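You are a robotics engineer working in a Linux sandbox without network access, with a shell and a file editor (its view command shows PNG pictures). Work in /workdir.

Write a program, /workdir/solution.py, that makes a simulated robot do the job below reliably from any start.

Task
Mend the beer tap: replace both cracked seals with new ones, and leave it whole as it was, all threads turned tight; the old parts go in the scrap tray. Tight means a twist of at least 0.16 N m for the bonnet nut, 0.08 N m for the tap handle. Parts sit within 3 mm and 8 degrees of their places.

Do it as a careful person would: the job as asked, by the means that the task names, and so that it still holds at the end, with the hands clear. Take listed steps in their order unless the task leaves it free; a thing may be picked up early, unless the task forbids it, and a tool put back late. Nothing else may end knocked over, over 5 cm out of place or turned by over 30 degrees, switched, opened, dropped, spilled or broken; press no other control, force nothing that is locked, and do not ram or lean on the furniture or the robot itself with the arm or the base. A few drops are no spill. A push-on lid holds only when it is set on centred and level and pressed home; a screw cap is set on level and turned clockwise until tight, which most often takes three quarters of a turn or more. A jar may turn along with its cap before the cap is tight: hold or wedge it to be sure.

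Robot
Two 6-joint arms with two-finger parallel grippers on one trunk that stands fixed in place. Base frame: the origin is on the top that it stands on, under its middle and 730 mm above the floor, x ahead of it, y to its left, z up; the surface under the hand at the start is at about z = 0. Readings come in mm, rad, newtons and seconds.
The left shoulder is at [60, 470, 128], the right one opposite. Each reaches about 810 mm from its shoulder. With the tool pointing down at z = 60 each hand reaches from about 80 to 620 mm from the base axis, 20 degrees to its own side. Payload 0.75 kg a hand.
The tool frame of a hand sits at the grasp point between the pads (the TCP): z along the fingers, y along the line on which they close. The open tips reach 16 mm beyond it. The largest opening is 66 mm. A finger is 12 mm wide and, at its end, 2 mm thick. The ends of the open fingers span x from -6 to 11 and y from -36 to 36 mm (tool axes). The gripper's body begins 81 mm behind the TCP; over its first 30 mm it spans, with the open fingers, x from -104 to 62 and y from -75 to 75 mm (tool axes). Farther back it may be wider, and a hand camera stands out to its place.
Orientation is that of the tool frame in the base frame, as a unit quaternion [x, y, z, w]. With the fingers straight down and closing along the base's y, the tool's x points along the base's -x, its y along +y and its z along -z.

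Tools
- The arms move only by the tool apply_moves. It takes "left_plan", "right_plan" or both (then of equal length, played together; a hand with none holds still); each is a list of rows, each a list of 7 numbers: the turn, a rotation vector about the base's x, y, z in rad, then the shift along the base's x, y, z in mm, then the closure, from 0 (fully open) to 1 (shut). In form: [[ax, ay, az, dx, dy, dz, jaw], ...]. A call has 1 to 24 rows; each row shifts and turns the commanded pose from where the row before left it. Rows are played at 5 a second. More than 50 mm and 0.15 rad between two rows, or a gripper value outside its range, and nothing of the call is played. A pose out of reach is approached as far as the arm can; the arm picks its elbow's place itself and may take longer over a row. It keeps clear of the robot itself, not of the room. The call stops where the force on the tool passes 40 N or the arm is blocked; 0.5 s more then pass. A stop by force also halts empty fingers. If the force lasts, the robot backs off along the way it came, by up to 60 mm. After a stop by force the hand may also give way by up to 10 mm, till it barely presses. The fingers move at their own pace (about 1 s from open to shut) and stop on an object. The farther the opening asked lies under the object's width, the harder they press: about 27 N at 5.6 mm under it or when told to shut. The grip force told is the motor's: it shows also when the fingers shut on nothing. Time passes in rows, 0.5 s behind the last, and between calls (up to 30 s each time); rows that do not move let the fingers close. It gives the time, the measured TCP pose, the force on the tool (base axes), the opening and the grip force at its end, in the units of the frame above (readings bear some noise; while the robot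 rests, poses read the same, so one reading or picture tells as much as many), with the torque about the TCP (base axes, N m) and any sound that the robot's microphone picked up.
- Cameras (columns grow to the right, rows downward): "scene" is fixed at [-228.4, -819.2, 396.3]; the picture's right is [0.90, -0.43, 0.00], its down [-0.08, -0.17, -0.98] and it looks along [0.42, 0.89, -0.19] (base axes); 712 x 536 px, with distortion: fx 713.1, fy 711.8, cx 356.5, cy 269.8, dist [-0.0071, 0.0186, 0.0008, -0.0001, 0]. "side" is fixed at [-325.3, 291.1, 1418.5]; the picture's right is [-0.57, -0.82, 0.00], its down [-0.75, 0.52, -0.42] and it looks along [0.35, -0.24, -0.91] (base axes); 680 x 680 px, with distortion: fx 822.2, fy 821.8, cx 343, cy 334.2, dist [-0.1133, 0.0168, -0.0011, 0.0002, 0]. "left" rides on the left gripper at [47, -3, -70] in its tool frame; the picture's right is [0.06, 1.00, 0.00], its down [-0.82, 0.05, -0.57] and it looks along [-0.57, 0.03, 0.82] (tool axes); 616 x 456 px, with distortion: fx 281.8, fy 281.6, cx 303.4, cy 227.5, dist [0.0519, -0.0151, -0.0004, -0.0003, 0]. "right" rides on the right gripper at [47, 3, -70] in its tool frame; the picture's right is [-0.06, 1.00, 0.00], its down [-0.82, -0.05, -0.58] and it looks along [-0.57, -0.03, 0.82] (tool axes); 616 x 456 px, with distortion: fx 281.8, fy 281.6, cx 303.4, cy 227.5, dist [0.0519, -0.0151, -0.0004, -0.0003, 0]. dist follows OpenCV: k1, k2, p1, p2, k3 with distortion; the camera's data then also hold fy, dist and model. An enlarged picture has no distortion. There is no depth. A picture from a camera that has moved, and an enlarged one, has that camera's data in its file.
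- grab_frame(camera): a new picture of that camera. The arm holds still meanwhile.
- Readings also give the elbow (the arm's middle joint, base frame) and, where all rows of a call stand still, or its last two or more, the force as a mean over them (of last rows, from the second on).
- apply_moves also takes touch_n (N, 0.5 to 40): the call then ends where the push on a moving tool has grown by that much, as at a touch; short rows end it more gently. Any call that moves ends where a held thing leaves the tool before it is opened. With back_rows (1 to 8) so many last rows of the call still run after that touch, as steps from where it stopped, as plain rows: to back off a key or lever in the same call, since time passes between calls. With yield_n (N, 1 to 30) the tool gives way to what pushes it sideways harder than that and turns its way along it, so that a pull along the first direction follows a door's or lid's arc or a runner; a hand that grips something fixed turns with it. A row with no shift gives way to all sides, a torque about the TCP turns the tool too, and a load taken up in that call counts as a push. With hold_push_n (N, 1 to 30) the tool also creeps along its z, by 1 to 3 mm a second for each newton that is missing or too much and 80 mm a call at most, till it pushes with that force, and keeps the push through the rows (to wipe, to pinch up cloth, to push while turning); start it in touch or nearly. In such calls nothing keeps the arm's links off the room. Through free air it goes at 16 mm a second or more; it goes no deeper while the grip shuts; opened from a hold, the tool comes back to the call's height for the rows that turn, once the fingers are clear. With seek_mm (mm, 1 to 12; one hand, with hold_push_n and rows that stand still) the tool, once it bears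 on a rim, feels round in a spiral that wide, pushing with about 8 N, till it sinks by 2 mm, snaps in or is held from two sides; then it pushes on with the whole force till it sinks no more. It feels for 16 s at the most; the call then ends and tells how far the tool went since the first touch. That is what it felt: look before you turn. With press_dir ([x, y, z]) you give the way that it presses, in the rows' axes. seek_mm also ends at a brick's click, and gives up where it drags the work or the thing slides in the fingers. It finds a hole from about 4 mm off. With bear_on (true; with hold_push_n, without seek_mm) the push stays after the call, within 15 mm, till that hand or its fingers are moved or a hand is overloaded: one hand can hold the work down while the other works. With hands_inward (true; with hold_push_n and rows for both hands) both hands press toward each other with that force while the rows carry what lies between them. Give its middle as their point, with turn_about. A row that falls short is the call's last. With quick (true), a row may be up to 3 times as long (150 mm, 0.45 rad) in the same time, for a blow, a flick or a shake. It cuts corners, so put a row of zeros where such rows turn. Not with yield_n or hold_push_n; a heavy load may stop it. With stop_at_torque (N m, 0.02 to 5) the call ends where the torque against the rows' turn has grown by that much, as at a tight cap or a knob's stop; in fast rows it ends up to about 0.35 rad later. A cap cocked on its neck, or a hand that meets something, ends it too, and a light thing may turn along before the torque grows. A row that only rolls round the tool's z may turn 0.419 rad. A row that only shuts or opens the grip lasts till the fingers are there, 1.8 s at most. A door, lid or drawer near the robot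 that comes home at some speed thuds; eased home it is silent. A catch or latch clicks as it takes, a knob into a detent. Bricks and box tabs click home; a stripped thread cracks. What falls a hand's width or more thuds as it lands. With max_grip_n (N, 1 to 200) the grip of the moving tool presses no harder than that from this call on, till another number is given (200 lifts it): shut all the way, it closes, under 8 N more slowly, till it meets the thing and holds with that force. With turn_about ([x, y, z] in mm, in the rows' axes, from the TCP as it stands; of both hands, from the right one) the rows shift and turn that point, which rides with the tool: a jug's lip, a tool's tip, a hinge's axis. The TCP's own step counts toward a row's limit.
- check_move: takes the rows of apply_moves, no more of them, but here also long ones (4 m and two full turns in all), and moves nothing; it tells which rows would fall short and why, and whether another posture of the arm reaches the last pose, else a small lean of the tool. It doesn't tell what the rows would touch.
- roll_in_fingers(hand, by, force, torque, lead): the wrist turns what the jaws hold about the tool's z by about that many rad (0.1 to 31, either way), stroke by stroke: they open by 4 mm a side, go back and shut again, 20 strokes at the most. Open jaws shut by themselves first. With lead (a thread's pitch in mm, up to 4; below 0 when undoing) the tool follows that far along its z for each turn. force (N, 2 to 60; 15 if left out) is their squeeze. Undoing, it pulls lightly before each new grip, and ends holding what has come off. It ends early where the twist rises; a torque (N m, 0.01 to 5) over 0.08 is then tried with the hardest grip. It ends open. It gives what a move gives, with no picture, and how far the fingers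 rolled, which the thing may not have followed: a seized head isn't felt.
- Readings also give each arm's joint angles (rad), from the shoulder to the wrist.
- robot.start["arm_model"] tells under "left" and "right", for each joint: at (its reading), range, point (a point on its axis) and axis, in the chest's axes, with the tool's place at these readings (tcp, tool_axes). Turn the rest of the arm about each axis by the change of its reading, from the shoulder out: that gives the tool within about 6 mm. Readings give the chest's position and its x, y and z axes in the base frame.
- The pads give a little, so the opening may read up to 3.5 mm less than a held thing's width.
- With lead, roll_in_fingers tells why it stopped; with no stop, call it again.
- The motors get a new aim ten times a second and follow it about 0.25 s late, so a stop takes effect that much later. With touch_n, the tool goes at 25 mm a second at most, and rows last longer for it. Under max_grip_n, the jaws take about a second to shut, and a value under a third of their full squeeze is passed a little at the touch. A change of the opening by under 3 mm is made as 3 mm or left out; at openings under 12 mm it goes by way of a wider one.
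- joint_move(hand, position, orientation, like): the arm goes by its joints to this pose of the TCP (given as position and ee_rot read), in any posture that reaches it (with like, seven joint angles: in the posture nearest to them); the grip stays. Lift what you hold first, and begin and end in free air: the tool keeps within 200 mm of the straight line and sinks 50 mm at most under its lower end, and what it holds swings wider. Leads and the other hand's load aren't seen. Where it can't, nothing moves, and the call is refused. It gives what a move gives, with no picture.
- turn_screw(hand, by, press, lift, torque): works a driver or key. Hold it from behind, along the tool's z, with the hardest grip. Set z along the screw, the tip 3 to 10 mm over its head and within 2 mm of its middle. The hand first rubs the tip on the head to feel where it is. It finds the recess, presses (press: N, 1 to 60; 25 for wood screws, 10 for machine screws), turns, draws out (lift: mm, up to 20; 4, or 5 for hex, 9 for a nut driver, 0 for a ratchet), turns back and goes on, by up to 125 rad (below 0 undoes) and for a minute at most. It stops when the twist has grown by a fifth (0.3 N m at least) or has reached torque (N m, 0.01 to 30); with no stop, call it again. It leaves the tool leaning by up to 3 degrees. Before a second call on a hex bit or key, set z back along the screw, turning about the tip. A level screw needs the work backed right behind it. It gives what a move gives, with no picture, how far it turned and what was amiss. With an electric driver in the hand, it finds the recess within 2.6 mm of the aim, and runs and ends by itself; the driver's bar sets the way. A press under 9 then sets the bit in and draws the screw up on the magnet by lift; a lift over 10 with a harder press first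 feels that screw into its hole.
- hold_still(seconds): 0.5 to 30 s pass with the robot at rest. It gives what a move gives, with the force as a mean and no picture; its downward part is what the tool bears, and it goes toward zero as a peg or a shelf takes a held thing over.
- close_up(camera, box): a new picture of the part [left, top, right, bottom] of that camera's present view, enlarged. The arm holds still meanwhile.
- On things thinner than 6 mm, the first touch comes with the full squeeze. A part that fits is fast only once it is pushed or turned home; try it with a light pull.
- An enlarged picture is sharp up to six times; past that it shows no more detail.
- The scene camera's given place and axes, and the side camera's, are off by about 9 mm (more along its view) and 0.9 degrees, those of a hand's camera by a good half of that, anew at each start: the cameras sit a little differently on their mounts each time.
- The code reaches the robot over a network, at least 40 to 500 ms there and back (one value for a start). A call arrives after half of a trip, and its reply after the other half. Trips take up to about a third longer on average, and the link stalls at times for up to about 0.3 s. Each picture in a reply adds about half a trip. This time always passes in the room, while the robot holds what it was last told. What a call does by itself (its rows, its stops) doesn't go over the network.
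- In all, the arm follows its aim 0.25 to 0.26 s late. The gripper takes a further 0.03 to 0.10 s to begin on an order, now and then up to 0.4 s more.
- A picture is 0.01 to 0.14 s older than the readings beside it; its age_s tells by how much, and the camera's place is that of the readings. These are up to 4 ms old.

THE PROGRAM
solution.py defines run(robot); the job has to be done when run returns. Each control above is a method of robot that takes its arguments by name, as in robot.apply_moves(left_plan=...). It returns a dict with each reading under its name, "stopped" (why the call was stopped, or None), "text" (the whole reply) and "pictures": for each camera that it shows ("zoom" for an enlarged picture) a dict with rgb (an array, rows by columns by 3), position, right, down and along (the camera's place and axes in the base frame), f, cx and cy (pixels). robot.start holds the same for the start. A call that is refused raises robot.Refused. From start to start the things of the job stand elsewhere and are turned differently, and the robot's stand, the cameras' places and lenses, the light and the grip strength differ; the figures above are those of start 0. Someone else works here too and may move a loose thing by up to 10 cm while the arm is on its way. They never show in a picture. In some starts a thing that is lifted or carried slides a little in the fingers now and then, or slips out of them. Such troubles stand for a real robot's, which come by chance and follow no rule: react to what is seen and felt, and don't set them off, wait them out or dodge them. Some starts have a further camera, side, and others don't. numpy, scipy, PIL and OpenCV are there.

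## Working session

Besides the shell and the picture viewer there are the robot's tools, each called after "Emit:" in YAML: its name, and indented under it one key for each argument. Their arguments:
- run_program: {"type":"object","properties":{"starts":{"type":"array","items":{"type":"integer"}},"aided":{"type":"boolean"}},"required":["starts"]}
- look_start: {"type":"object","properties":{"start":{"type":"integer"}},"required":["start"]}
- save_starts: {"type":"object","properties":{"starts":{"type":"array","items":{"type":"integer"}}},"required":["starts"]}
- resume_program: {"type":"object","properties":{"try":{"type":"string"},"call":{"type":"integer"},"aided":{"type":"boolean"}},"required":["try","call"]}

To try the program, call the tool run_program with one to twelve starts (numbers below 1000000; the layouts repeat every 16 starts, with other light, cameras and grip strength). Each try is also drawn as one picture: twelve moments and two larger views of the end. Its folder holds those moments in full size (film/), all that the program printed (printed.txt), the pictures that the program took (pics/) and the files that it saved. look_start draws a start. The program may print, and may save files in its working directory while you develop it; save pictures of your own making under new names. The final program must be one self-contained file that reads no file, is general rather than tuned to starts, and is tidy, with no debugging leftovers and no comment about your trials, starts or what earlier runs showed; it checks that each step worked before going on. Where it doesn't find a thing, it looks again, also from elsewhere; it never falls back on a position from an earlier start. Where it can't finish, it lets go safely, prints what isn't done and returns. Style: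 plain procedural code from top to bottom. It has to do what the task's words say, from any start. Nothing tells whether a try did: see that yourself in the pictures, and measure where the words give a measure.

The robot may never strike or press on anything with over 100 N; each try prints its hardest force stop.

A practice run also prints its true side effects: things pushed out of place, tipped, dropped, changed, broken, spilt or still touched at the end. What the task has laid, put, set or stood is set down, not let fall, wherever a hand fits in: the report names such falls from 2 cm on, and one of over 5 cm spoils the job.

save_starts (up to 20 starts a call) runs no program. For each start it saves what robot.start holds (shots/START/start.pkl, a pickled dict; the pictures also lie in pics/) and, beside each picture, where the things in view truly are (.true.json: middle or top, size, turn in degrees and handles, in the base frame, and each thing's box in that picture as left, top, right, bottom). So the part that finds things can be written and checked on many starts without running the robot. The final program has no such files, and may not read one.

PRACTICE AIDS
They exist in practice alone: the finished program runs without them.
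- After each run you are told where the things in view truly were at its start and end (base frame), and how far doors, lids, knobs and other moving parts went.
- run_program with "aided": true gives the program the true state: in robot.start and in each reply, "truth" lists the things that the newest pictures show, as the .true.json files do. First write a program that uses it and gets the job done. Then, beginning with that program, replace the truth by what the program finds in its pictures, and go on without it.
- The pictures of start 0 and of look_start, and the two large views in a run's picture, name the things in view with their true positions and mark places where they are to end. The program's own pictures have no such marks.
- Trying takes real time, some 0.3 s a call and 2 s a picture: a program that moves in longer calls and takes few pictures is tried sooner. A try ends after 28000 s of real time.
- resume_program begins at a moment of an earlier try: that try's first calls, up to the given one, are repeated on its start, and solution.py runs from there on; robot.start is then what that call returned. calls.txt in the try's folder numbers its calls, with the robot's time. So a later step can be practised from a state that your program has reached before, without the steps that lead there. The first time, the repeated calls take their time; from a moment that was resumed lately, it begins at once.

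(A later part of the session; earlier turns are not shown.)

```bash
cd /workdir; cat src/e_see.py
```

```text
# ---------------------------------------------------------------- seeing
TABLE_COLOUR = np.array([165, 135, 95])


def cover(view, points, margin):
    """Mark what lies behind these points as hidden."""
    hull = cv2.convexHull(pixels(view, points).astype(np.int32))
    cv2.fillConvexPoly(view.hidden, hull, 1)
    cv2.polylines(view.hidden, [hull], True, 1, int(2 * margin * view.f / 100) + 1)


def cover_fingers(view, hand):
    for side in (-1, 1):
        cover(view, carry(true_pose(hand), finger_points(hand.gap, side)), 0.5)


def table_colour(rgb):
    """The commonest warm hue in the part of a hand's picture that its fingers leave free."""
    colours = cv2.GaussianBlur(rgb, (0, 0), 2)[:len(rgb) // 3:3, ::3].reshape(-1, 3) + 1.0
    hues = np.log(colours[:, :2] / colours[:, 2:])
    hue = np.median(hues[(hues[:, 0] > 0.25) & (hues[:, 0] < 1.1) & (colours[:, 0] > 50)], 0)
    return np.median(colours[norm(hues - hue) < 0.15], 0)


def take_view(job, hand, points=None, margin=12):
    """A picture from a hand's camera, enlarged around some points. Its channels are brightness, warmth and redness."""
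    middle, half = hand.size / 2, hand.size / 2
    if points is not None:
        uv = pixels(SimpleNamespace(pose=true_pose(hand) @ hand.mount, f=hand.f, centre=hand.centre), points)
        low, high = np.clip(uv.min(0) - margin, 0, hand.size), np.clip(uv.max(0) + margin, 0, hand.size)
        half = half * np.clip(np.max((high - low) / hand.size), 0.2, 1)
        middle = np.clip((low + high) / 2, half, hand.size - half)
    pic = job.robot.close_up(camera=hand.name, box=[int(v) for v in (*(middle - half), *(middle + half))])["pictures"]["zoom"]
    return as_view(hand, pic)


def as_view(hand, pic):
    u, _, vt = np.linalg.svd(np.column_stack([pic["right"], pic["down"], pic["along"]]))
    given = frame(pic["position"], u @ vt)
    if hand.mount is None:
        hand.mount = hand.given_mount = inv(hand.read) @ given
        hand.gains = TABLE_COLOUR / table_colour(pic["rgb"])
    hand.read = given @ inv(hand.given_mount)
    r, g, b = cv2.split(cv2.GaussianBlur((pic["rgb"] * hand.gains).astype(np.float32), (0, 0), 0.8))
    view = SimpleNamespace(pose=true_pose(hand) @ hand.mount, f=pic["f"], centre=np.array([pic["cx"], pic["cy"]]),
                           channels=cv2.merge([(r + g + b) / 280, 2 * (r - b) / (r + b + 30), 2 * (r - g) / (r + g + 30)]),
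                           hidden=np.zeros(r.shape, np.uint8), hand=hand, read=hand.read)
    cover_fingers(view, hand)
    if hand.held:
        hand.held.pose = true_pose(hand) @ inv(hand.grip)
    view.rgb = np.clip(pic["rgb"] * hand.gains, 0, 255).astype(np.uint8)  # DEV
    return view


def calibrate_camera(job, hand):
    """Find how the camera truly sits on its hand, from the open fingers in its picture."""
    view, tool = take_view(job, hand), true_pose(hand)
    view.hidden[:] = 0
    edges = finger_edges(hand.gap)
    T, share, _ = fit_edges(view, slide_edges(view, tool, edges, 11), edges, tool, [0.008] * 3 + [5] * 3, hand.mount[:3, 3],
                            (25, 16, 10, 6, 4, 2, 1.5, 1.5))
    if share > 0.6:
        hand.mount = inv(T) @ view.pose
    return share


def is_placed(thing):
    return thing.pose is not NOWHERE


def outline_points(thing):
    return carry(thing.pose, np.vstack([corners(box) for box in thing.bounds]))


def shaded(view, things):
    """The same view with these things hidden."""
    view = SimpleNamespace(**{**vars(view), "hidden": view.hidden.copy()})
    for thing in filter(is_placed, things):
        for box in thing.bounds:
            cover(view, carry(thing.pose, corners(box)), 1.5)
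    return view


def assembly(pose, parts):
    """The tap as one thing with these parts in their seats."""
    tap = make_tap(pose)
    return make("tap", pose, tap.lathes + [(part.lathes[0][0], frame(part.seat * Z)) for part in parts], tap.blocks, tap.lines)


def fit_thing(view, thing, others, spread, pivot, slide, squash=1.0):
    """Fit a thing, squashed along its y, to a view from where it is thought to be. Returns its pose, and the share and number of edges found."""
    view.call = thing, [Thing(**vars(o)) for o in others], spread, pivot, slide, squash  # DEV
    moved, shape = Thing(**vars(thing)), np.where(np.arange(10) == 1, squash, 1)
    edges = seen_edges(view, moved, others) * shape
    if len(edges) < 15:
        return thing.pose, 0.0, 0
    start = slide_edges(view, thing.pose, edges, slide)
    moved.pose = fit_edges(view, start, edges, thing.pose, spread, pivot, (20, 12, 8, 5)[slide < 10:])[0]
    return fit_edges(view, moved.pose, seen_edges(view, moved, others) * shape, thing.pose, spread, pivot, (5, 3, 2, 1.5))


def correct_by_tap(job, view, loose=1.0):
    """Learn from the tap in a view where that camera, and so its hand, truly is. Tells whether the tap was seen."""
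    tcp = (inv(job.tap.pose) @ view.pose @ inv(view.hand.mount))[:3, 3]
    T, share, count = fit_thing(view, assembly(job.tap.pose, job.fitted), [part for part in job.parts if part not in job.fitted],
                                loose * np.array([0.015] * 3 + [3] * 3), tcp, 8 * loose)
    keep(view, "tap %.2f %d" % (share, count), assembly(job.tap.pose, job.fitted), T, [p.name for p in job.fitted])  # DEV
    note("   tap", view.hand.name, round(share, 2), count, carry(job.tap.pose @ inv(T), carry(job.tap.pose, tcp)) - carry(job.tap.pose, tcp), np.degrees(rotvec(job.tap.pose[:3, :3] @ T[:3, :3].T)))  # DEV
    if share < 0.7 or count < 60:
        return False
    adopt(view, job.tap.pose @ inv(T) @ view.pose)
    return True


def sight_tap(job, hand):
    """Correct a hand's pose by the tap, if its camera has enough of the tap before it."""
    tap = assembly(job.tap.pose, job.fitted)
    blind = SimpleNamespace(pose=true_pose(hand) @ hand.mount, f=hand.f, centre=hand.centre, hidden=np.zeros(hand.size[::-1], np.uint8))
    cover_fingers(blind, hand)
    points = carry(tap.pose, seen_edges(blind, tap)[:, :3])
    points = points[in_view(blind, pixels(blind, points))]
    if len(points) < 100:
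        return False
    view = take_view(job, hand, points)
    return correct_by_tap(job, view) or correct_by_tap(job, view, 3)


def fit_part(job, view, part, start, spread, squash=1.0):
    """Fit a part that lies within about spread of the pose start. Returns its pose and the share of its edges that were found."""
    others = [job.tap] + [other for other in job.parts if other is not part]
    T, share, count = fit_thing(view, Thing(**{**vars(part), "pose": start}), others, spread, part.hold * Z, 2.5 * max(spread), squash)
    return T, share * (count >= 20)


def play_of(tilt, shift):
    return [tilt, tilt, 0.001, shift, shift, shift]


def sight_part(job, hand, part, spread):
    """Take a close look at a part where it is thought to be, and correct its pose. Tells whether it is there."""
    view = take_view(job, hand, outline_points(part), 8 + 6 * max(spread))
    T, share = fit_part(job, view, part, part.pose, spread)
    keep(view, "%s %.2f" % (part.name, share), part, T)  # DEV
    note("   part", part.name, round(share, 2), T[:3, 3] - part.pose[:3, 3], np.degrees(turn_between(part.pose[:3, 2], T[:3, 2])))  # DEV
    if share > 0.35:
        part.pose = T
    return share > 0.35


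def clasp(hand, part):
    """Note that the hand now holds this part. The pads have drawn it into the plane between them."""
    P = inv(true_pose(hand)) @ part.pose
    R = rot(turn_between(P[:3, 2], P[:3, 2] * [1, 0, 1])) @ P[:3, :3]
    hand.held, hand.grip = part, inv(frame(carry(P, part.hold * Z) * [1, 0, 1], R) @ frame(-part.hold * Z))


def sight_held(job, hand):
    """Correct how the held part sits in the fingers, which let it slide and swivel only along their faces. Tells whether it was seen."""
    part = hand.held
    view = take_view(job, hand, outline_points(part), 24)
    spin = frame(R=rot(np.arctan2(-hand.grip[0, 1], hand.grip[1, 1]) * Z))
    squashes = (1,) if part.squeeze else (0.88, 0.84, 0.92, 0.96, 1)
    hold, fits = frame(part.hold * Z), []
    for swivel in (0, 0.2, -0.2, 0.45, -0.45):
        start = part.pose @ spin @ hold @ frame(R=rot(swivel * Y)) @ inv(hold)
        fits += [fit_part(job, view, part, start, [0.015, 0.1, 0.001, 3, 0.6, 3], squash) for squash in squashes]
        T, share = max(fits, key=lambda fit: fit[1])
        if share > 0.7:
            break
    fit_part(job, view, part, T, play_of(0.01, 0.2), squashes[int(np.argmax([f[1] for f in fits])) % len(squashes)]); keep(view, "held %.2f" % share, part, T)  # DEV
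    if share > 0.45:
        part.pose = T @ inv(spin)
        hand.grip = inv(part.pose) @ true_pose(hand)
    note("   in hand", round(share, 2), len(fits), inv(hand.grip)[:3, 3], np.degrees(turn_between(-Z, inv(hand.grip)[:3, 2])))  # DEV
    return share > 0.45


def surface_at(job, point):
    """The height of what a loose part would rest on here: the table, the tap's plate, the block or the tray's floor."""
    heights = [top for thing, top in ((job.tap, 6.2), (job.block, 15), (job.tray, 4))
               if box_distance(thing.blocks[0], carry(inv(thing.pose), [*point[:2], 0.1]) * [1, 1, 0]) <= 0 and is_placed(thing)]
    return max(heights, default=0)


def middle_of(part):
    return carry(part.pose, part.bounds[0].mean(0))


def lowest_point(part, pose):
    """The point of a turned part that lies lowest; of a level one, the middle of its underside."""
    axis = pose[:3, 2]
    downhill = unit(axis * axis[2] - Z) * (abs(axis[2]) < 0.99)
    return min((pose[:3, 3] + z * axis + r * downhill for r, z, _, _ in part.lathes[0][0]), key=lambda point: point[2])


def rest(job, hand, part):
    """Put a loose part, just seen, on what bears it. What it seemed to be above or below is an error of the hand's readings."""
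    axis = part.pose[:3, 2]
    if abs(axis[2]) > 0.99:
        part.pose = frame(part.pose[:3, 3], rot(turn_between(axis, Z * np.sign(axis[2]))) @ part.pose[:3, :3])
    lowest = lowest_point(part, part.pose)
    rise = np.clip(min(surface_at(job, lowest) - lowest[2], -lowest[2], key=abs), -8, 8)
    part.pose, hand.shift = raised(part.pose, rise), hand.shift + rise * Z


def resting_poses(job, part, view, uv):
    """The ways in which a part may lie with its middle at a pixel of a view."""
    for tilt in part.tilts:
        for yaw in np.radians(np.arange(0, 360, 30)) if 0 < tilt < np.pi else [0]:
            T = frame(R=rot(yaw * Z) @ rot(tilt * Y)) @ frame(-part.bounds[0].mean(0))
            lowest = lowest_point(part, T)
            height = surface_at(job, on_plane(view, uv, -lowest[2]) + lowest) - lowest[2]
            yield frame(on_plane(view, uv, height)) @ T


def sight_loose(job, hand, part):
    """Find a loose part near where it is thought to be, however it lies. Tells whether it is there."""
    view = take_view(job, hand, middle_of(part) + 1.4 * (outline_points(part) - middle_of(part)), 50)
    T, share = fit_part(job, view, part, part.pose, play_of(0.1, 4))
    shares = [share]  # DEV
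    if share < 0.8:
        spots = [spot for spot in spots_of(job, [view], part) if norm(spot - middle_of(part)) < 60]
        starts = resting_poses(job, part, view, pixels(view, min(spots, key=lambda spot: norm(spot - middle_of(part))))) if spots else []
        fits = [fit_part(job, view, part, start, play_of(0.2, 4)) for start in starts]
        shares += [f[1] for f in fits]  # DEV
        T, share = max([(T, share)] + fits, key=lambda fit: fit[1] - 0.03 * tilt_of(fit[0]))
    fit_part(job, view, part, T, play_of(0.01, 0.2)); keep(view, "loose %.2f" % share, part, T)  # DEV
    note("   loose", part.name, round(share, 2), T[:3, 3], round(np.degrees(tilt_of(T))), "".join(str(min(int(10 * s), 9)) for s in shares))  # DEV
    if share < 0.5:
        return False
    part.pose = T
    rest(job, hand, part)
    return True


# ---------------------------------------------------------------- the table from above
CELL = 2.5
TABLE = np.stack(np.meshgrid(np.arange(-120, 560, CELL), np.arange(-480, 480, CELL), [0], indexing="ij"), -1)[:, :, 0]


def from_above(view, height):
    """A view's channels on a level plane, their change along x and y, and where that plane is seen."""
    points = TABLE + height * Z
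    uv = pixels(view, points)
    seen = in_view(view, uv, 1) & (carry(inv(view.pose), points)[..., 2] > 30)
    flat = cv2.GaussianBlur(sample(view.channels, uv), (0, 0), 0.8)
    return flat, 4 * np.array(np.gradient(flat, axis=(0, 1))), cv2.erode(seen.astype(np.uint8), np.ones((5, 5))) > 0


def find_outline(views, edges, yaws):
    """The place and turn on the table at which a level outline of straight edges fits the views best, and how well."""
    maps = [from_above(view, edges[0, 2]) for view in views]
    slope = sum(change * seen[..., None] for _, change, seen in maps) / np.maximum(sum(seen for _, _, seen in maps), 1)[..., None]
    size = int(norm(edges[:, :2]).max() / CELL) + 2
    best = (frame(), -1.0)
    for yaw in yaws:
        turned, score = carry_edges(on_table(0, 0, yaw), edges), 0
        for out in np.unique(turned[:, 6:], axis=0):
            kernel = np.zeros((2 * size + 1,) * 2, np.float32)
            cells = np.round(turned[np.all(turned[:, 6:] == out, 1), :2] / CELL).astype(int) + size
            np.add.at(kernel, tuple(cells.T), 1 / len(edges))
            evidence = np.clip(response(out[0] * slope[0] + out[1] * slope[1], out[3]) / 0.25, -0.3, 1)
            score = score + cv2.filter2D(evidence.astype(np.float32), -1, kernel, borderType=cv2.BORDER_CONSTANT)
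        if score.max() > best[1]:
            best = on_table(*TABLE.reshape(-1, 3)[score.argmax(), :2], yaw), score.max()
    return best


def find_tap(job, views):
    """Find the tap in views that were taken before anything was known, and correct their poses by it. Tells whether it was found."""
    sightings = []
    for view in views:
        plate, score = find_outline([view], rectangle(-60, 60, 60, 6, GREY, CELL), np.radians(np.arange(0, 90, 5)))
        if score > 0.35:
            fits = [fit_thing(view, assembly(plate @ on_table(0, 0, yaw) @ frame(-25 * X), job.fitted), [], [0.06] * 3 + [15] * 3, 25 * X, 10)
                    for yaw in np.arange(4) * np.pi / 2]
            T, share, count = max(fits, key=lambda fit: fit[1] * fit[2])
            view.q = share, count, score, [round(f[1], 2) for f in fits]  # DEV
            if share > 0.75 and count > 100 and tilt_of(T) < 0.15:
                sightings.append((count, view, inv(T) @ view.pose))
    if not sightings:
        return False
    best = max(sightings, key=lambda sighting: sighting[0])
    sightings = [s for s in sightings if abs(heading(s[1].pose @ inv(s[2]) @ best[2] @ inv(best[1].pose))) < 0.3]
    marks = [[0, 0, 0], [40, 0, 0], [0, 40, 0]]
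    seen = np.vstack([carry(camera @ inv(view.hand.mount), marks) for _, view, camera in sightings]) @ [1, 1j, 0]
    read = np.vstack([carry(view.read, marks) for _, view, _ in sightings]) @ [1, 1j, 0]
    yaw = np.angle(np.vdot(seen - seen.mean(), read - read.mean()))
    place = read.mean() - np.exp(1j * yaw) * seen.mean()
    job.tap = make_tap(on_table(place.real, place.imag, yaw))
    for _, view, camera in sorted(sightings, key=lambda sighting: sighting[0]):
        adopt(view, job.tap.pose @ camera)
    return True


def adopt(view, camera):
    """Take this as the true pose of the view's camera, and learn from it how its hand's readings err."""
    tool = camera @ inv(view.hand.mount)
    view.pose, view.hand.shift, view.hand.twist = camera, tool[:3, 3] - view.read[:3, 3], tool[:3, :3] @ view.read[:3, :3].T


def find_tray(views):
    pose, score = find_outline(views, rectangle(-65, 65, 50, 24, RED, CELL), np.radians(np.arange(0, 180, 5)))
    return pose if score > 0.45 else None


def on_plane(view, uv, height):
    ray = view.pose[:3, :3] @ [*((uv - view.centre) / view.f), 1]
    return view.pose[:3, 3] + ray * (height - view.pose[2, 3]) / min(ray[2], -0.05)


def spots_of(job, views, part):
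    """Places on the table where something of a part's colour shows that is no other known thing, the largest first."""
    known = [other for other in job.parts if other is not part and other.looks == part.looks]
    known += [job.leaflet] + [job.tap, job.block, job.tray, job.robot_body] * (part.looks == SHINY) + [job.robot_body] * (part.looks == DARK)
    spots = []
    for view in views:
        brightness, warmth, redness = cv2.split(view.channels)
        like = {RED: (redness > 0.55) & (redness > 0.7 * warmth), DARK: (brightness < 0.45) & (warmth < 0.15),
                SHINY: (brightness > 0.3) & (warmth < 0.3)}[part.looks] & (shaded(view, known).hidden == 0)
        _, _, stats, centres = cv2.connectedComponentsWithStats(cv2.morphologyEx(like.astype(np.uint8), cv2.MORPH_CLOSE, np.ones((5, 5))))
        for area, uv in zip(stats[1:, cv2.CC_STAT_AREA], centres[1:]):
            point = on_plane(view, uv, 8)
            area = area * (carry(inv(view.pose), point)[2] / view.f) ** 2
            if 40 < area < 3000 and np.all((point > TABLE[0, 0])[:2] & (point < TABLE[-1, -1])[:2]):
                spots.append((area, point))
    places = []
    for _, point in sorted(spots, key=lambda spot: -spot[0]):
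        if all(norm(point - place) > 23 for place in places):
            places.append(point)
    return places


def bare_table(views):
    """For each cell of the table, how far around it bare table has been seen."""
    bare = np.zeros(TABLE.shape[:2], bool)
    for view in views:
        flat, change, seen = from_above(view, 0)
        bare |= seen & (np.abs(flat[..., 1] - 0.5) < 0.25) & (flat[..., 0] > 0.45) & (norm(norm(change).T).T < 0.22)
    return CELL * cv2.distanceTransform(bare.astype(np.uint8), cv2.DIST_L2, 5)


def map_table(job, views):
    """Place the leaflet, the tray and the block, and note where the table is bare."""
    clear = [shaded(view, [job.tap] + job.parts) for view in views]
    edge, score = find_outline(clear, line((0, -210, 2), (0, 210, 2), -X, GREY, 168), np.radians(np.arange(-45, 46, 1.5)))
    job.dbg = [score]  # DEV
    if score > 0.3:
        job.leaflet.pose = edge @ frame(R=rot(0.63 * Y))
    tray = find_tray([shaded(view, [job.leaflet]) for view in views])
    if tray is not None:
        job.tray.pose = tray
    clear = [shaded(view, [job.leaflet, job.tray, job.robot_body]) for view in clear]
    block, score = find_outline(clear, rectangle(-60, 60, 32.5, 15, ANY, CELL), np.radians(np.arange(0, 180, 5)))
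    job.dbg += [score]  # DEV
    if score > 0.3:
        job.block.pose = block
    job.bare = bare_table(clear)
```

```bash
cd /workdir; cat src/f_plan.py; sed -n 1,250p src/g_job.py
```

```text
# ---------------------------------------------------------------- planning
SPINS = np.radians(np.arange(0, 360, 15))
UPRIGHT, LEANS, STEEP = (0,), np.radians([0, 8, -8, 16, -16, 24, -24, 32, -32]), np.radians([45, -45, 35, -35, 55, -55, 65, -65])
DRAW = 60


def clearance(job, hand, poses, gap, skip=(), load=np.zeros((0, 3))):
    """How near the gripper, at each of these poses and with the points load in it, comes to anything."""
    body = np.vstack([gripper_points(gap), load])
    points = np.array([carry(T, body) for T in poses])
    nearest = 5 * points[..., 2].min(1)
    others = [make_gripper(true_pose(other)) for other in job.hands if other is not hand and other.held]
    for thing in [job.tap, job.leaflet, job.tray, job.block, job.robot_body] + job.parts + others:
        if thing not in skip:
            local = carry(inv(thing.pose), points)
            nearest = np.min([nearest] + [box_distance(box, local).min(1) for box in thing.bounds], 0)
    return nearest


def grip_on(part, spin, lean):
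    """The tool's pose in a part's frame, spun about the part's axis and leant about the line on which the fingers close."""
    return frame(part.hold * Z, rot(spin * Z) @ rot(lean * Y) @ np.diag([-1.0, 1, -1])) @ frame(-np.array(part.pad))


def opening_for(part):
    return part.width + 16


def pose_costs(job, hand, part, poses, rise, gap=None):
    """How unfit each tool pose is for working on a part from rise mm above: infinite if out of reach or blocked."""
    costs = np.full(len(poses), np.inf)
    fit = [i for i, T in enumerate(poses) if in_reach(hand, T) and in_reach(hand, raised(T, rise))]
    if fit:
        room = np.min([clearance(job, hand, [raised(poses[i], h) for i in fit], gap or opening_for(part), [part]) for h in (0, 15, rise)], 0)
        for i, free in zip(fit, room):
            elbow = joints_for(hand, as_read(hand, raised(poses[i], rise)))[2]
            lean, yaw = lean_and_yaw(hand, poses[i])
            if free > 2.5:
                costs[i] = 30 / min(free, 15) + 8 * max(0.7 - elbow, 0) + 7 * norm(lean) + 0.3 * abs(wrap(yaw))
    return costs


def rise_for(job, part, pose):
    """How far a part at this pose has to be lifted to come clear."""
    if norm(pose[:2, 3] - job.tap.pose[:2, 3]) > 10:
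        return 45
    tops = [outline_points(thing)[:, 2].max() for thing in [job.tap] + job.fitted if thing is not part]
    return max(max(tops) - pose[2, 3] - part.bounds[0][0, 2] + 18, 35)


def best_grip(job, hand, part, goals, leans):
    """The grip that suits both where a part lies and, spun as need be, one of its goals. Returns it with its cost."""
    best = None, np.inf
    for lean in leans:
        grips = [grip_on(part, spin, lean) for spin in SPINS]
        costs = pose_costs(job, hand, part, [part.pose @ grip for grip in grips], rise_for(job, part, part.pose))
        if goals and costs.min() < best[1]:
            costs += pose_costs(job, hand, part, [goal @ grip for goal in goals for grip in grips], rise_for(job, part, goals[0])).min()
        if costs.min() < best[1]:
            best = grips[costs.argmin()], costs.min()
    return best


def best_hook(job, hand, ring):
    """The tool's pose in a ring's frame in which an open finger in its bore can best draw it toward the other finger, and the cost."""
    level = frame(middle_of(ring) - 6 * Z)
    ways = [(level @ grip_on(ring, spin, lean), side * Y) for spin, lean, side in product(SPINS, LEANS[:5], (-1, 1))]
    costs = sum(pose_costs(job, hand, ring, [T @ frame((WIDEST / 2 + 1 + drawn) * way) for T, way in ways], 45, WIDEST)
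                for drawn in (0, DRAW / 2, DRAW))
    T, way = ways[costs.argmin()]
    return inv(ring.pose) @ T @ frame((WIDEST / 2 + 1) * way), costs.min()


def best_goal(job, hand, goals):
    """The first goal at which the hand can well put the held part, or else the best, spun about its axis to suit the hand."""
    best = None, np.inf
    for goal in goals:
        spun = [goal @ frame(R=rot(spin * Z)) for spin in SPINS]
        costs = pose_costs(job, hand, hand.held, [T @ hand.grip for T in spun], rise_for(job, hand.held, goal))
        if costs.min() < best[1]:
            best = spun[costs.argmin()], costs.min()
        if best[1] < 5 + 7 * tilt_of(hand.grip @ frame(R=rot(np.pi * X))):
            break
    if best[0] is None:
        raise Trouble(f"there is no way to bring the {hand.held.name} to its place")
    return best[0]


def lookout(job, hand, point, screens):
    """A clear pose near a point from which a hand's camera sees it past all of the screens; or None."""
    outward = np.cross(unit([*(point[:2] - hand.shoulder[:2]), 0]), Z)
    for lean, further, aside in sorted(product((0, 0.35, 0.7), (0, 50, 100, 150), (0, 45)), key=lambda way: np.dot(way, [200, 1, 1])):
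        poses = [tool_pose(point, yaw, lean * outward) @ frame([-aside, 0, -60 - further]) for yaw in sorted(wrap(SPINS[::2]), key=abs)]
        poses = [T for T in poses if in_reach(hand, T, 0.5)]
        for T, room in zip(poses, clearance(job, hand, poses, WIDEST) if poses else ()):
            ray = np.linspace(point, (T @ hand.mount)[:3, 3], 60)[5:]
            if room > 15 and not any(is_inside(thing, ray + side).any() for thing in screens for side in (8 * X, -8 * X, 8 * Y, -8 * Y)):
                return T
    return None


def free_spots(job, part, hands, near):
    """Poses on bare table at which each of these hands has room to work on a part, the nearest to a point first."""
    cells, bare = TABLE[::4, ::4].reshape(-1, 3), job.bare[::4, ::4].ravel()
    room = np.min([bare + 20, norm(cells - job.tap.pose[:3, 3]) - 50, cells[:, 0] - 55], 0)
    for thing in [job.tap, job.leaflet, job.tray, job.block] + [other for other in job.parts if other is not part]:
        distance = np.min([box_distance(box, carry(inv(thing.pose), cells + 10 * Z)) for box in thing.bounds], 0)
        room = np.minimum(room, distance - 12 * (thing in job.parts or thing is job.leaflet))
    order = np.argsort(norm(cells[:, :2] - near[:2]) - 4 * np.minimum(room, 60))
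    for cell in cells[order[room[order] > 42]]:
        poses = [frame(cell) @ grip_on(part, spin, 0) for spin in SPINS[::2]]
        if all(pose_costs(job, hand, part, poses, 45).min() < 7 for hand in hands):
            yield frame(cell)


def tray_spots(job):
    return [job.tray.pose @ frame([x, y, 4]) for y in (0, 12, -12) for x in (24, -24, 0, 36, -36)
            if all(norm(carry(job.tray.pose, [x, y, 9]) - middle_of(part)) > 34 for part in job.parts)]


def routes(here, target):
    """Ways from one pose to another, as the corners between them: ever higher, and ever wider around the mast."""
    for bulge in (0, 50, 100, 150):
        for height in np.arange(min(here[2, 3], target[2, 3]), 370, 15):
            a, b = (raised(end, max(height - end[2, 3], 0)) for end in (here, target))
            t = np.clip(a[1, 3] / (a[1, 3] - b[1, 3] + 1e-9), 0.2, 0.8)
            yield [a] + [frame(a[:3, 3] + t * (b[:3, 3] - a[:3, 3]) + bulge * X, (b if t > 0.5 else a)[:3, :3])] * (bulge > 0) + [b]


def travel(job, hand, target):
    """Go up, across and down to a pose, no higher than it takes to stay clear. The other hand makes way first."""
    for other in job.hands:
        if other is not hand and not other.parked:
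            park(job, other)
    here, best = true_pose(hand), None
    load = carry(inv(here), outline_points(hand.held)) if hand.held else np.zeros((0, 3))
    for route in routes(here, target):
        poses = route[:1] + [T for a, b in zip(route, route[1:]) for T in poses_between(hand, a, b, 15)]
        places = np.array(poses)[:, :2, 3]
        enough = np.minimum(20, 2.5 + 0.3 * np.minimum(norm(places - places[0]), norm(places - places[-1])))
        spare = clearance(job, hand, poses, hand.gap, [hand.held], load) - enough
        merit = min(spare.min(), 0) - 100 * np.mean([not in_reach(hand, T, 0.25) for T in poses])
        if best is None or merit > best[0] + 1:
            best = merit, route
        if merit > -1:
            break
    route = best[1]
    note("   travel", hand.name, target[:3, 3], "via", np.array(route)[:, 2, 3], "merit", best[0])  # DEV
    hand.parked = False
    stopped = steer(job, hand, route[:1] + route + route[-1:] + [target])
    if stopped == "out of reach" and norm(true_pose(hand)[:2, 3] - target[:2, 3]) < 60:
        stopped = steer(job, hand, [raised(target, max(true_pose(hand)[2, 3] - target[2, 3] - 10, 0)), target])
    if stopped:
        raise Trouble(f"the {hand.name} arm was stopped on its way: {stopped}")


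def park(job, hand):
    travel(job, hand, tool_pose([230, hand.side * 360, 200], 0))
    hand.parked = True


# ---------------------------------------------------------------- looking for things
SWEEPS = (0, -np.pi / 2, np.pi / 2)


def seat_of(job, part):
    return raised(job.tap.pose, part.seat)


def is_seated(job, part):
    return part in job.fitted and norm(middle_of(part) - carry(seat_of(job, part), part.bounds[0].mean(0))) < 2.5 and tilt_of(part.pose) < 0.12


def is_scrapped(job, part):
    return box_distance(job.tray.blocks[0], carry(inv(job.tray.pose), middle_of(part) * [1, 1, 0])) <= 0 and middle_of(part)[2] < 25


def look_at(job, hand, part):
    """Correct the hand's pose by the tap, then the part's. Tells whether the part is about where it is thought to be."""
    sight_tap(job, hand)
    return sight_part(job, hand, part, play_of(0.06, 2)) if part in job.fitted else sight_loose(job, hand, part)


def inspect(job, part):
    """Go and look at a part with a free hand. Tells whether it is there."""
    point = carry(part.pose, part.hold * Z)
    for hand in sorted(job.hands, key=lambda hand: norm(hand.shoulder - point)):
        pose = None if hand.held else lookout(job, hand, point, [] if part in job.fitted else [job.tap] + job.fitted)
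        if pose is not None:
            open_jaws(job, hand, WIDEST)
            travel(job, hand, pose)
            return look_at(job, hand, part)
    return False


def sweep(job, yaw):
    """Views of the whole table from high above it."""
    views = []
    for hand in job.hands:
        for x in (50, 140, 230, 320):
            travel(job, hand, tool_pose([x, hand.side * 170, 335], hand.side * yaw))
            if hand.mount is None:
                calibrate_camera(job, hand)
            views.append(take_view(job, hand))
    return views


def steady(job, views):
    """Correct the poses of views by the tap, where they show it."""
    for view in views:
        view.pose = frame(view.read[:3, 3] + view.hand.shift, view.hand.twist @ view.read[:3, :3]) @ view.hand.mount
        if not correct_by_tap(job, view, 1.5):
            correct_by_tap(job, view, 4)
    return views


def try_spots(job, part, views):
    """Inspect the places where views show something like a loose part. Tells whether it was found."""
    for spot in spots_of(job, views, part)[:4]:
        note("   spot", spot)  # DEV
        part.pose = frame(spot * [1, 1, 0])
        if inspect(job, part):
            return True
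    part.pose = NOWHERE
    return False


def find(job, part):
    """Look for a part where it was last, on the tap or off it, and then all over the table."""
    note("FIND", part.name)  # DEV
    last = middle_of(part)
    job.fitted = [other for other in job.fitted if other is not part]
    if is_placed(part):
        if norm(last[:2] - job.tap.pose[:2, 3]) < 25:
            job.fitted.append(part)
            part.pose = seat_of(job, part)
            if inspect(job, part):
                return
            job.fitted.remove(part)
        part.pose = frame([*last[:2], surface_at(job, last)])
        if inspect(job, part):
            return
    part.pose = NOWHERE
    for yaw in SWEEPS:
        views = steady(job, sweep(job, yaw))
        map_table(job, views)
        if try_spots(job, part, views):
            return
    raise Trouble(f"the {part.name} can't be found")


def find_tray_again(job, hand):
    """Look down on the tray; if it isn't there any more, look all over the table."""
    for yaw in (None, *SWEEPS):
        if yaw is not None:
            map_table(job, steady(job, sweep(job, yaw)))
        pose = lookout(job, hand, job.tray.pose[:3, 3] + 90 * Z, []) if is_placed(job.tray) else None
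        if pose is not None:
            travel(job, hand, pose)
            view = take_view(job, hand)
            seen = find_tray([view])
            note("   tray", seen is not None and seen[:3, 3] - job.tray.pose[:3, 3]); keep(view, "tray", job.tray, seen)  # DEV
            if seen is not None:
                job.tray.pose = seen
                return
    raise Trouble("the scrap tray can't be found")


def survey(job):
    """Find the tap, what stands around it, and both new seals."""
    for yaw in SWEEPS:
        views = sweep(job, yaw)
        if find_tap(job, views):
            break
    else:
        raise Trouble("the tap can't be found")
    for part in job.fitted:
        part.pose = seat_of(job, part)
    map_table(job, steady(job, views))
    for seal in job.new:
        if not try_spots(job, seal, views):
            find(job, seal)
    note("SURVEY", job.tap.pose[:3, 3], np.degrees(heading(job.tap.pose)), [s.pose[:2, 3].round() for s in job.new])  # DEV


# ---------------------------------------------------------------- taking and placing
def approach(job, hand, part, gap, plan):
    """Bring the open fingers to a part, by sight. plan() gives the tool's pose in the part's frame, and its cost. Returns that pose."""
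    open_jaws(job, hand, max(gap, 50))
    for _ in range(4):
        grip, cost = plan()
        if np.isinf(cost):
            raise Trouble(f"the {hand.name} hand can't get at the {part.name}")
        rise = max(outline_points(part)[:, 2].max() + 30 - (part.pose @ grip)[2, 3], 35)
        note("   grip", cost, np.degrees(np.r_[lean_and_yaw(hand, part.pose @ grip)]))  # DEV
        travel(job, hand, raised(part.pose @ grip, rise))
        before = part.pose
        if not look_at(job, hand, part):
            raise Trouble(f"the {part.name} isn't where it was")
        if norm(part.pose[:3, 3] - before[:3, 3]) < 6 and norm(part.pose[:3, 2] - before[:3, 2]) < 0.12:
            part.pose = frame(part.pose[:3, 3], rot(turn_between(before[:3, 2], part.pose[:3, 2])) @ before[:3, :3])
            break
    else:
        raise Trouble(f"the {part.name} can't be made out")
    open_jaws(job, hand, gap)
    steer(job, hand, [raised(part.pose @ grip, rise)], 15)
    settle(job, hand, raised(part.pose @ grip, 10), part.pad[2], 2)
    if part in job.fitted:
        sight_tap(job, hand)
    sight_part(job, hand, part, play_of(0.02, 1.5))
    settle(job, hand, part.pose @ grip, part.pad[2])
    return grip


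def take(job, hand, part, goals, leans):
    """Grip a part so that it can be brought to one of the goals."""
    note("TAKE", hand.name, part.name)  # DEV
    approach(job, hand, part, opening_for(part), lambda: best_grip(job, hand, part, goals, leans))
    (shut_jaws if part.squeeze else pinch)(job, hand, part)
    note("   gap", hand.gap)  # DEV
    if not part.width - 6.5 < hand.gap < part.width + 2:
        raise Trouble(f"the fingers missed the {part.name}")
    clasp(hand, part)


def hook_out(job, ring):
    """Draw a ring out of a place that is too narrow to grip it in."""
    hand = min(free_hands(job), key=lambda hand: best_hook(job, hand, ring)[1])
    note("HOOK", hand.name)  # DEV
    grip = approach(job, hand, ring, WIDEST, lambda: best_hook(job, hand, ring))
    start = ring.pose @ grip
    draw = frame(DRAW * unit((start[:3, 3] - middle_of(ring)) @ start[:3, 1] * start[:3, 1]))
    steer(job, hand, [draw @ start], 4)
    ring.pose = draw @ ring.pose
    steer(job, hand, [raised(draw @ start, 50)], 10)
    if not look_at(job, hand, ring):
        raise Trouble(f"the {ring.name} hasn't followed the finger")


def check_held(job, hand):
    """Make sure that the held part is still in the fingers. Tells whether it was seen there, not just felt."""
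    part = hand.held
    if hand.gap > part.width - 7:
        if sight_held(job, hand):
            return True
        if part.squeeze or squeeze_felt(job, hand) > 0.8:
            return False
    hand.held = None
    raise Trouble(f"the {part.name} isn't in the fingers")


def lift(job, hand):
    """Lift the held part clear of where it sat."""
    part = hand.held
    steer(job, hand, [raised(true_pose(hand), rise_for(job, part, part.pose) + 8)], 10)
    job.fitted = [other for other in job.fitted if other is not part]
    check_held(job, hand)


def let_go(job, hand, part):
    open_jaws(job, hand, part.width + 12)
    here = true_pose(hand)
    steer(job, hand, [raised(here, max(outline_points(part)[:, 2].max() + 32 - here[2, 3], 30))], 15)


def bring_over(job, hand, goal):
    """Carry the held part over its goal, and look at it and at the tap. Tells whether both were seen."""
    for _ in range(3):
        above = raised(goal, rise_for(job, hand.held, goal)) @ hand.grip
        travel(job, hand, above)
        settle(job, hand, above, within=2.5)
        grip, seen = hand.grip, check_held(job, hand)
        if np.isinf(pose_costs(job, hand, hand.held, [goal @ hand.grip], 20, hand.held.width + 12)[0]):
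            raise Trouble(f"the {hand.held.name} sits badly in the fingers")
        if norm(rotvec(grip[:3, :3].T @ hand.grip[:3, :3])) < 0.08:
            return sight_tap(job, hand) and seen
    return False


def lower(job, hand, goal, height, force, slack):
    """Line the held part up at a height over its goal and lower it till it bears with force or, without one, is there.

    Where it catches more than slack above the goal, it is moved round in ever wider circles. Tells whether it got down.
    """
    part = hand.held
    settle(job, hand, raised(goal, height) @ hand.grip, carry(inv(hand.grip), part.bounds[0][0, 2] * Z)[2], 0.5 if height > 8 else 1.5)
    free, radius = hand.push, 0
    while radius < 10 and height > -18:
        above, load = part.pose[2, 3] - goal[2, 3], hand.push - free
        note("   down", height, part.pose[:3, 3] - goal[:3, 3], load)  # DEV
        if above < slack and (load > (force or 4) or not force and above < 0.7):
            return True
        if load > 5:
            radius += 2
            circles = [goal @ on_table(radius * np.cos(a), radius * np.sin(a), 0.02 * radius * np.sin(1.5 * a), height) for a in np.arange(21) * 0.6]
            steer(job, hand, [T @ hand.grip for T in circles + [raised(goal, height)]])
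        else:
            height -= 4 if above > 5 else 1.5
            steer(job, hand, [raised(goal, height) @ hand.grip], 4)
    return False


def insert(job, hand, goal, height, force):
    """Put the held part on the tap, lining it up at a height over its goal."""
    if not bring_over(job, hand, goal):
        raise Trouble(f"the {hand.held.name} can't be lined up with the tap")
    if not lower(job, hand, goal, height, force, 4.5):
        raise Trouble(f"the {hand.held.name} doesn't go down into its place")


def set_down(job, hand, goals):
```

```bash
cd /workdir; sed -n 251,560p src/g_job.py
```

```text
    """Stand the held part on the table or in the tray."""
    part, goal = hand.held, best_goal(job, hand, goals)
    note("SET DOWN", hand.name, hand.held.name, goal[:3, 3])  # DEV
    bring_over(job, hand, goal)
    is_seal = part in job.old + job.new
    lower(job, hand, raised(goal, 3 * is_seal), 8, 0 if is_seal else 4, np.inf)
    part.pose = frame([*part.pose[:2, 3], goal[2, 3]], goal[:3, :3])
    let_go(job, hand, part)
    if not look_at(job, hand, part):
        raise Trouble(f"the {part.name} isn't where it was put")


def put_aside(job, hand):
    set_down(job, hand, islice(free_spots(job, hand.held, [hand], job.tap.pose[:3, 3] + hand.side * 60 * Y), 60))


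def free_hands(job):
    return [hand for hand in job.hands if not hand.held]


def best_hand(job, hands, part, goals, leans):
    """Which of these hands can best bring a part to one of its goals, and at what cost."""
    return min(((hand, best_grip(job, hand, part, goals, leans)[1] + 0.3 * hand.side) for hand in hands), key=lambda choice: choice[1])


def make_ready(job, hands, part, goals, leans):
    """See to it that one of these hands can bring a part to one of its goals. Returns that hand.

    If need be, the part is first hooked out of a narrow place, stood up, or moved to where both hands reach it.
    """
    for attempt in range(5):
        hand, cost = best_hand(job, hands, part, goals, leans)
        note("   ready?", hand.name, cost)  # DEV
        if cost < 22 + 10 * attempt or part in job.fitted and cost < np.inf:
            return hand
        spots = list(islice(free_spots(job, part, hands[-1:] + free_hands(job), (job.tap.pose[:3, 3] + part.pose[:3, 3]) / 2), 8))
        ways = LEANS if tilt_of(part.pose) < 0.9 else STEEP
        helper, cost = best_hand(job, free_hands(job), part, spots[:1], ways)
        if cost > 22 + 10 * attempt and part in job.old + job.new and part not in job.fitted and tilt_of(part.pose) < 0.9:
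            hook_out(job, part)
        else:
            take(job, helper, part, spots[:1], ways)
            lift(job, helper)
            set_down(job, helper, spots)
    raise Trouble(f"there is no way to get at the {part.name}")


def fetch(job, hands, part, goals, leans):
    """Pick a part up with the hand that can best bring it to one of its goals. Returns that hand."""
    hand = make_ready(job, hands, part, goals, leans)
    take(job, hand, part, goals, leans)
    lift(job, hand)
    return hand


# ---------------------------------------------------------------- threads
STROKE, STROKE_RISE = 5.6, 1.2


def roll(job, hand, angle, step=0.4, **options):
    """Turn the tool about its own axis, clockwise from above if angle is positive."""
    n = int(abs(angle) / step) + 1
    return play(job, hand, [hand.aim @ frame(R=rot(angle * (i + 1) / n * Z)) for i in range(n)], **options)


def roll_to(job, hand, wrist, **options):
    return roll(job, hand, wrist - joints_for(hand, hand.aim)[5], **options)


def regrip(job, hand, part, wrist, height):
    """Let go of a part that stands about this high on its thread, roll the wrist back and grip it again."""
    open_jaws(job, hand, part.width + 10)
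    part.pose = raised(seat_of(job, part), np.clip(height, 0, part.thread))
    roll_to(job, hand, wrist)
    sunk = part.pose[2, 3] + part.hold - true_pose(hand)[2, 3]
    if abs(sunk) > 2:
        play(job, hand, [raised(hand.aim, 15), raised(hand.aim, 15), raised(hand.aim, 0.7 * sunk)])
    note("   regrip", sunk, part.pose[2, 3] + part.hold - true_pose(hand)[2, 3], true_pose(hand)[:2, 3] - part.pose[:2, 3])  # DEV
    shut_jaws(job, hand, part)
    clasp(hand, part)


def comes_off(job, hand):
    """Pull at the held part. If its thread holds, the hand goes back."""
    aim, height = hand.aim, hand.read[2, 3]
    for pull in (13, 17, 21, 25):
        play(job, hand, [raised(aim, pull)] * 3)
        note("   pull", pull, hand.read[2, 3] - height, hand.push, hand.gap)  # DEV
        if hand.read[2, 3] - height > 7:
            return True
        if hand.push < -16:
            break
    play(job, hand, [aim] * 2)
    return False


def turn_tight(job, hand, part):
    """One clockwise stroke. Tells whether the part came to the end of its thread and has borne well over the twist asked."""
    if not roll_to(job, hand, STROKE / 2 - 0.2, step=0.3, stop_at_torque=part.tight):
        return False
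    twists = []
    for _ in range(6):
        roll(job, hand, 0.06)
        twists.append(hand.moment)
    note("   twists", np.array(twists) * 100)  # DEV
    return np.median(twists[-3:]) > part.tight + 0.15


# ---------------------------------------------------------------- the steps
def unscrew(job, part):
    if part not in job.fitted:
        return
    hand, _ = best_hand(job, job.hands, part, [], UPRIGHT)
    take(job, hand, part, [], UPRIGHT)
    for stroke in range(12):
        if comes_off(job, hand):
            break
        regrip(job, hand, part, STROKE / 2, stroke * STROKE_RISE)
        roll_to(job, hand, -STROKE / 2, **({"stop_at_torque": 0.45} if stroke else {}))
    else:
        raise Trouble(f"the {part.name} doesn't come off")
    roll_to(job, hand, joints_for(hand, hand.aim)[0])
    lift(job, hand)
    put_aside(job, hand)


def scrap(job, seal):
    hand = job.hands[1]
    if is_scrapped(job, seal):
        return
    find_tray_again(job, hand)
    fetch(job, [hand], seal, tray_spots(job)[:5], LEANS)
    set_down(job, hand, tray_spots(job))
    if not is_scrapped(job, seal):
        raise Trouble(f"the {seal.name} isn't in the tray")


def lay_ready(job, seal):
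    """The left hand is to hold the lever, so the right one has to reach the seal that goes under it."""
    left, right = job.hands
    other, seat = job.new[1], [seat_of(job, seal)]
    costs = [best_grip(job, right, spare, seat, LEANS)[1] for spare in job.new]
    note("   right costs", costs)  # DEV
    if min(costs) > 22:
        costs = [100 + best_grip(job, left, spare, [], LEANS)[1] for spare in job.new]
    if costs[1] < costs[0]:
        seal.pose, other.pose = other.pose, seal.pose
    make_ready(job, [right], seal, seat, LEANS)


def draw_lever(job, lever):
    left = job.hands[0]
    if lever in job.fitted:
        take(job, left, lever, [], LEANS)
        lift(job, left)
    park(job, left)


def fit_seal(job, seal):
    if is_seated(job, seal):
        return
    hand = fetch(job, free_hands(job), seal, [seat_of(job, seal)], LEANS)
    goal = best_goal(job, hand, [seat_of(job, seal)])
    insert(job, hand, goal, 44 if job.lever in job.fitted else 9, 0)
    seal.pose = goal
    job.fitted.append(seal)
    let_go(job, hand, seal)
    if not (look_at(job, hand, seal) and is_seated(job, seal)):
        raise Trouble(f"the {seal.name} isn't in its seat")


def fit_lever(job, lever):
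    if is_seated(job, lever):
        return
    goal = seat_of(job, lever)
    hand = next((hand for hand in job.hands if hand.held is lever), None) or fetch(job, job.hands, lever, [goal], LEANS)
    insert(job, hand, goal, 31, 3)
    lever.pose = goal
    job.fitted.append(lever)
    let_go(job, hand, lever)
    if not (look_at(job, hand, lever) and is_seated(job, lever)):
        raise Trouble("the lever isn't in its seat")


def screw_on(job, part):
    goal = raised(seat_of(job, part), part.thread)
    if part in job.fitted:
        hand, _ = best_hand(job, job.hands, part, [], UPRIGHT)
        take(job, hand, part, [], UPRIGHT)
        regrip(job, hand, part, -STROKE / 2, part.thread)
    else:
        hand = fetch(job, job.hands, part, [goal], UPRIGHT)
        goal = goal @ frame(R=rot((joints_for(hand, as_read(hand, goal @ hand.grip))[5] + STROKE / 2) * Z))
        insert(job, hand, goal, 34 if part is job.nut else 11, 5)
    for stroke in range(10):
        if turn_tight(job, hand, part):
            break
        if stroke == 0 and comes_off(job, hand):
            raise Trouble(f"the {part.name} doesn't catch its thread")
        regrip(job, hand, part, -STROKE / 2, part.thread - (stroke + 1) * STROKE_RISE)
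    else:
        raise Trouble(f"the {part.name} doesn't get tight")
    part.pose = seat_of(job, part)
    job.fitted = [other for other in job.fitted if other is not part] + [part]
    let_go(job, hand, part)
    if not (look_at(job, hand, part) and is_seated(job, part)):
        raise Trouble(f"the {part.name} isn't in its seat")


# ---------------------------------------------------------------- the job
def begin(robot):
    job = SimpleNamespace(robot=robot, hands=[make_hand(robot, "left", 1), make_hand(robot, "right", -1)], robot_body=make_robot(),
                          tap=make_tap(NOWHERE), leaflet=make_leaflet(), tray=make_tray(), block=make_block(),
                          handle=make_handle(), nut=make_nut(), lever=make_lever())
    job.old = [make_seal("lower cracked seal", DARK, NECK_TOP, 5.5, 12), make_seal("upper cracked seal", DARK, NECK_TOP + 20, 5, 12)]
    job.new = [make_seal("lower new seal", RED, NECK_TOP, 4.5, None), make_seal("upper new seal", RED, NECK_TOP + 20, 4.5, None)]
    job.fitted = [job.handle, job.nut, job.lever] + job.old
    job.parts = job.fitted + job.new
    take_readings(job, robot.start)
    for hand in job.hands:
        swing_to(job, hand, tool_pose([200, hand.side * 380, 340], 0))
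        hand.parked = True
    return job


def steps_of(job):
    return [("unscrew the tap handle", unscrew, job.handle),
            ("unscrew the bonnet nut", unscrew, job.nut),
            ("scrap the upper cracked seal", scrap, job.old[1]),
            ("lay a new seal ready", lay_ready, job.new[0]),
            ("draw the lever out", draw_lever, job.lever),
            ("scrap the lower cracked seal", scrap, job.old[0]),
            ("fit the lower new seal", fit_seal, job.new[0]),
            ("put the lever back", fit_lever, job.lever),
            ("fit the upper new seal", fit_seal, job.new[1]),
            ("screw the bonnet nut tight", screw_on, job.nut),
            ("screw the tap handle tight", screw_on, job.handle)]


def recover(job, part):
    """After a mishap, get the hands clear, and find out where the part in work is."""
    for hand in job.hands:
        if not hand.held and not hand.parked:
            open_jaws(job, hand, max(hand.gap, part.width + 12))
            steer(job, hand, [raised(true_pose(hand), np.clip(300 - hand.read[2, 3], 0, 50))], 15)
        elif hand.held is part:
            lift(job, hand)
            if part is not job.lever:
                put_aside(job, hand)
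            return
    find(job, part)


def persist(job, step, part):
    """Do a step, and after a mishap do it again."""
    for attempt in range(6):
        try:
            if attempt:
                recover(job, part)
            return step(job, part)
        except Trouble as trouble:
            note("TROUBLE", trouble)  # DEV
            print(f"Mishap: {trouble}.")
            last = trouble
    raise last


def give_up(job):
    """Put down what the hands hold, as gently as can be, and take them away."""
    for hand in job.hands:
        try:
            if hand.held:
                lift(job, hand)
                put_aside(job, hand)
        except Trouble as trouble:
            print(f"Mishap: {trouble}.")
        open_jaws(job, hand, WIDEST)


def run(robot):
    job = begin(robot)
    to_do = steps_of(job)
    try:
        survey(job)
        while to_do:
            persist(job, *to_do[0][1:])
            to_do.pop(0)
        for hand in job.hands:
            park(job, hand)
        print("The tap is mended.")
    except Trouble as trouble:
        print(f"Stopped: {trouble}. Not done: {', '.join(name for name, _, _ in to_do) or 'take the hands away'}.")
        give_up(job)
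```

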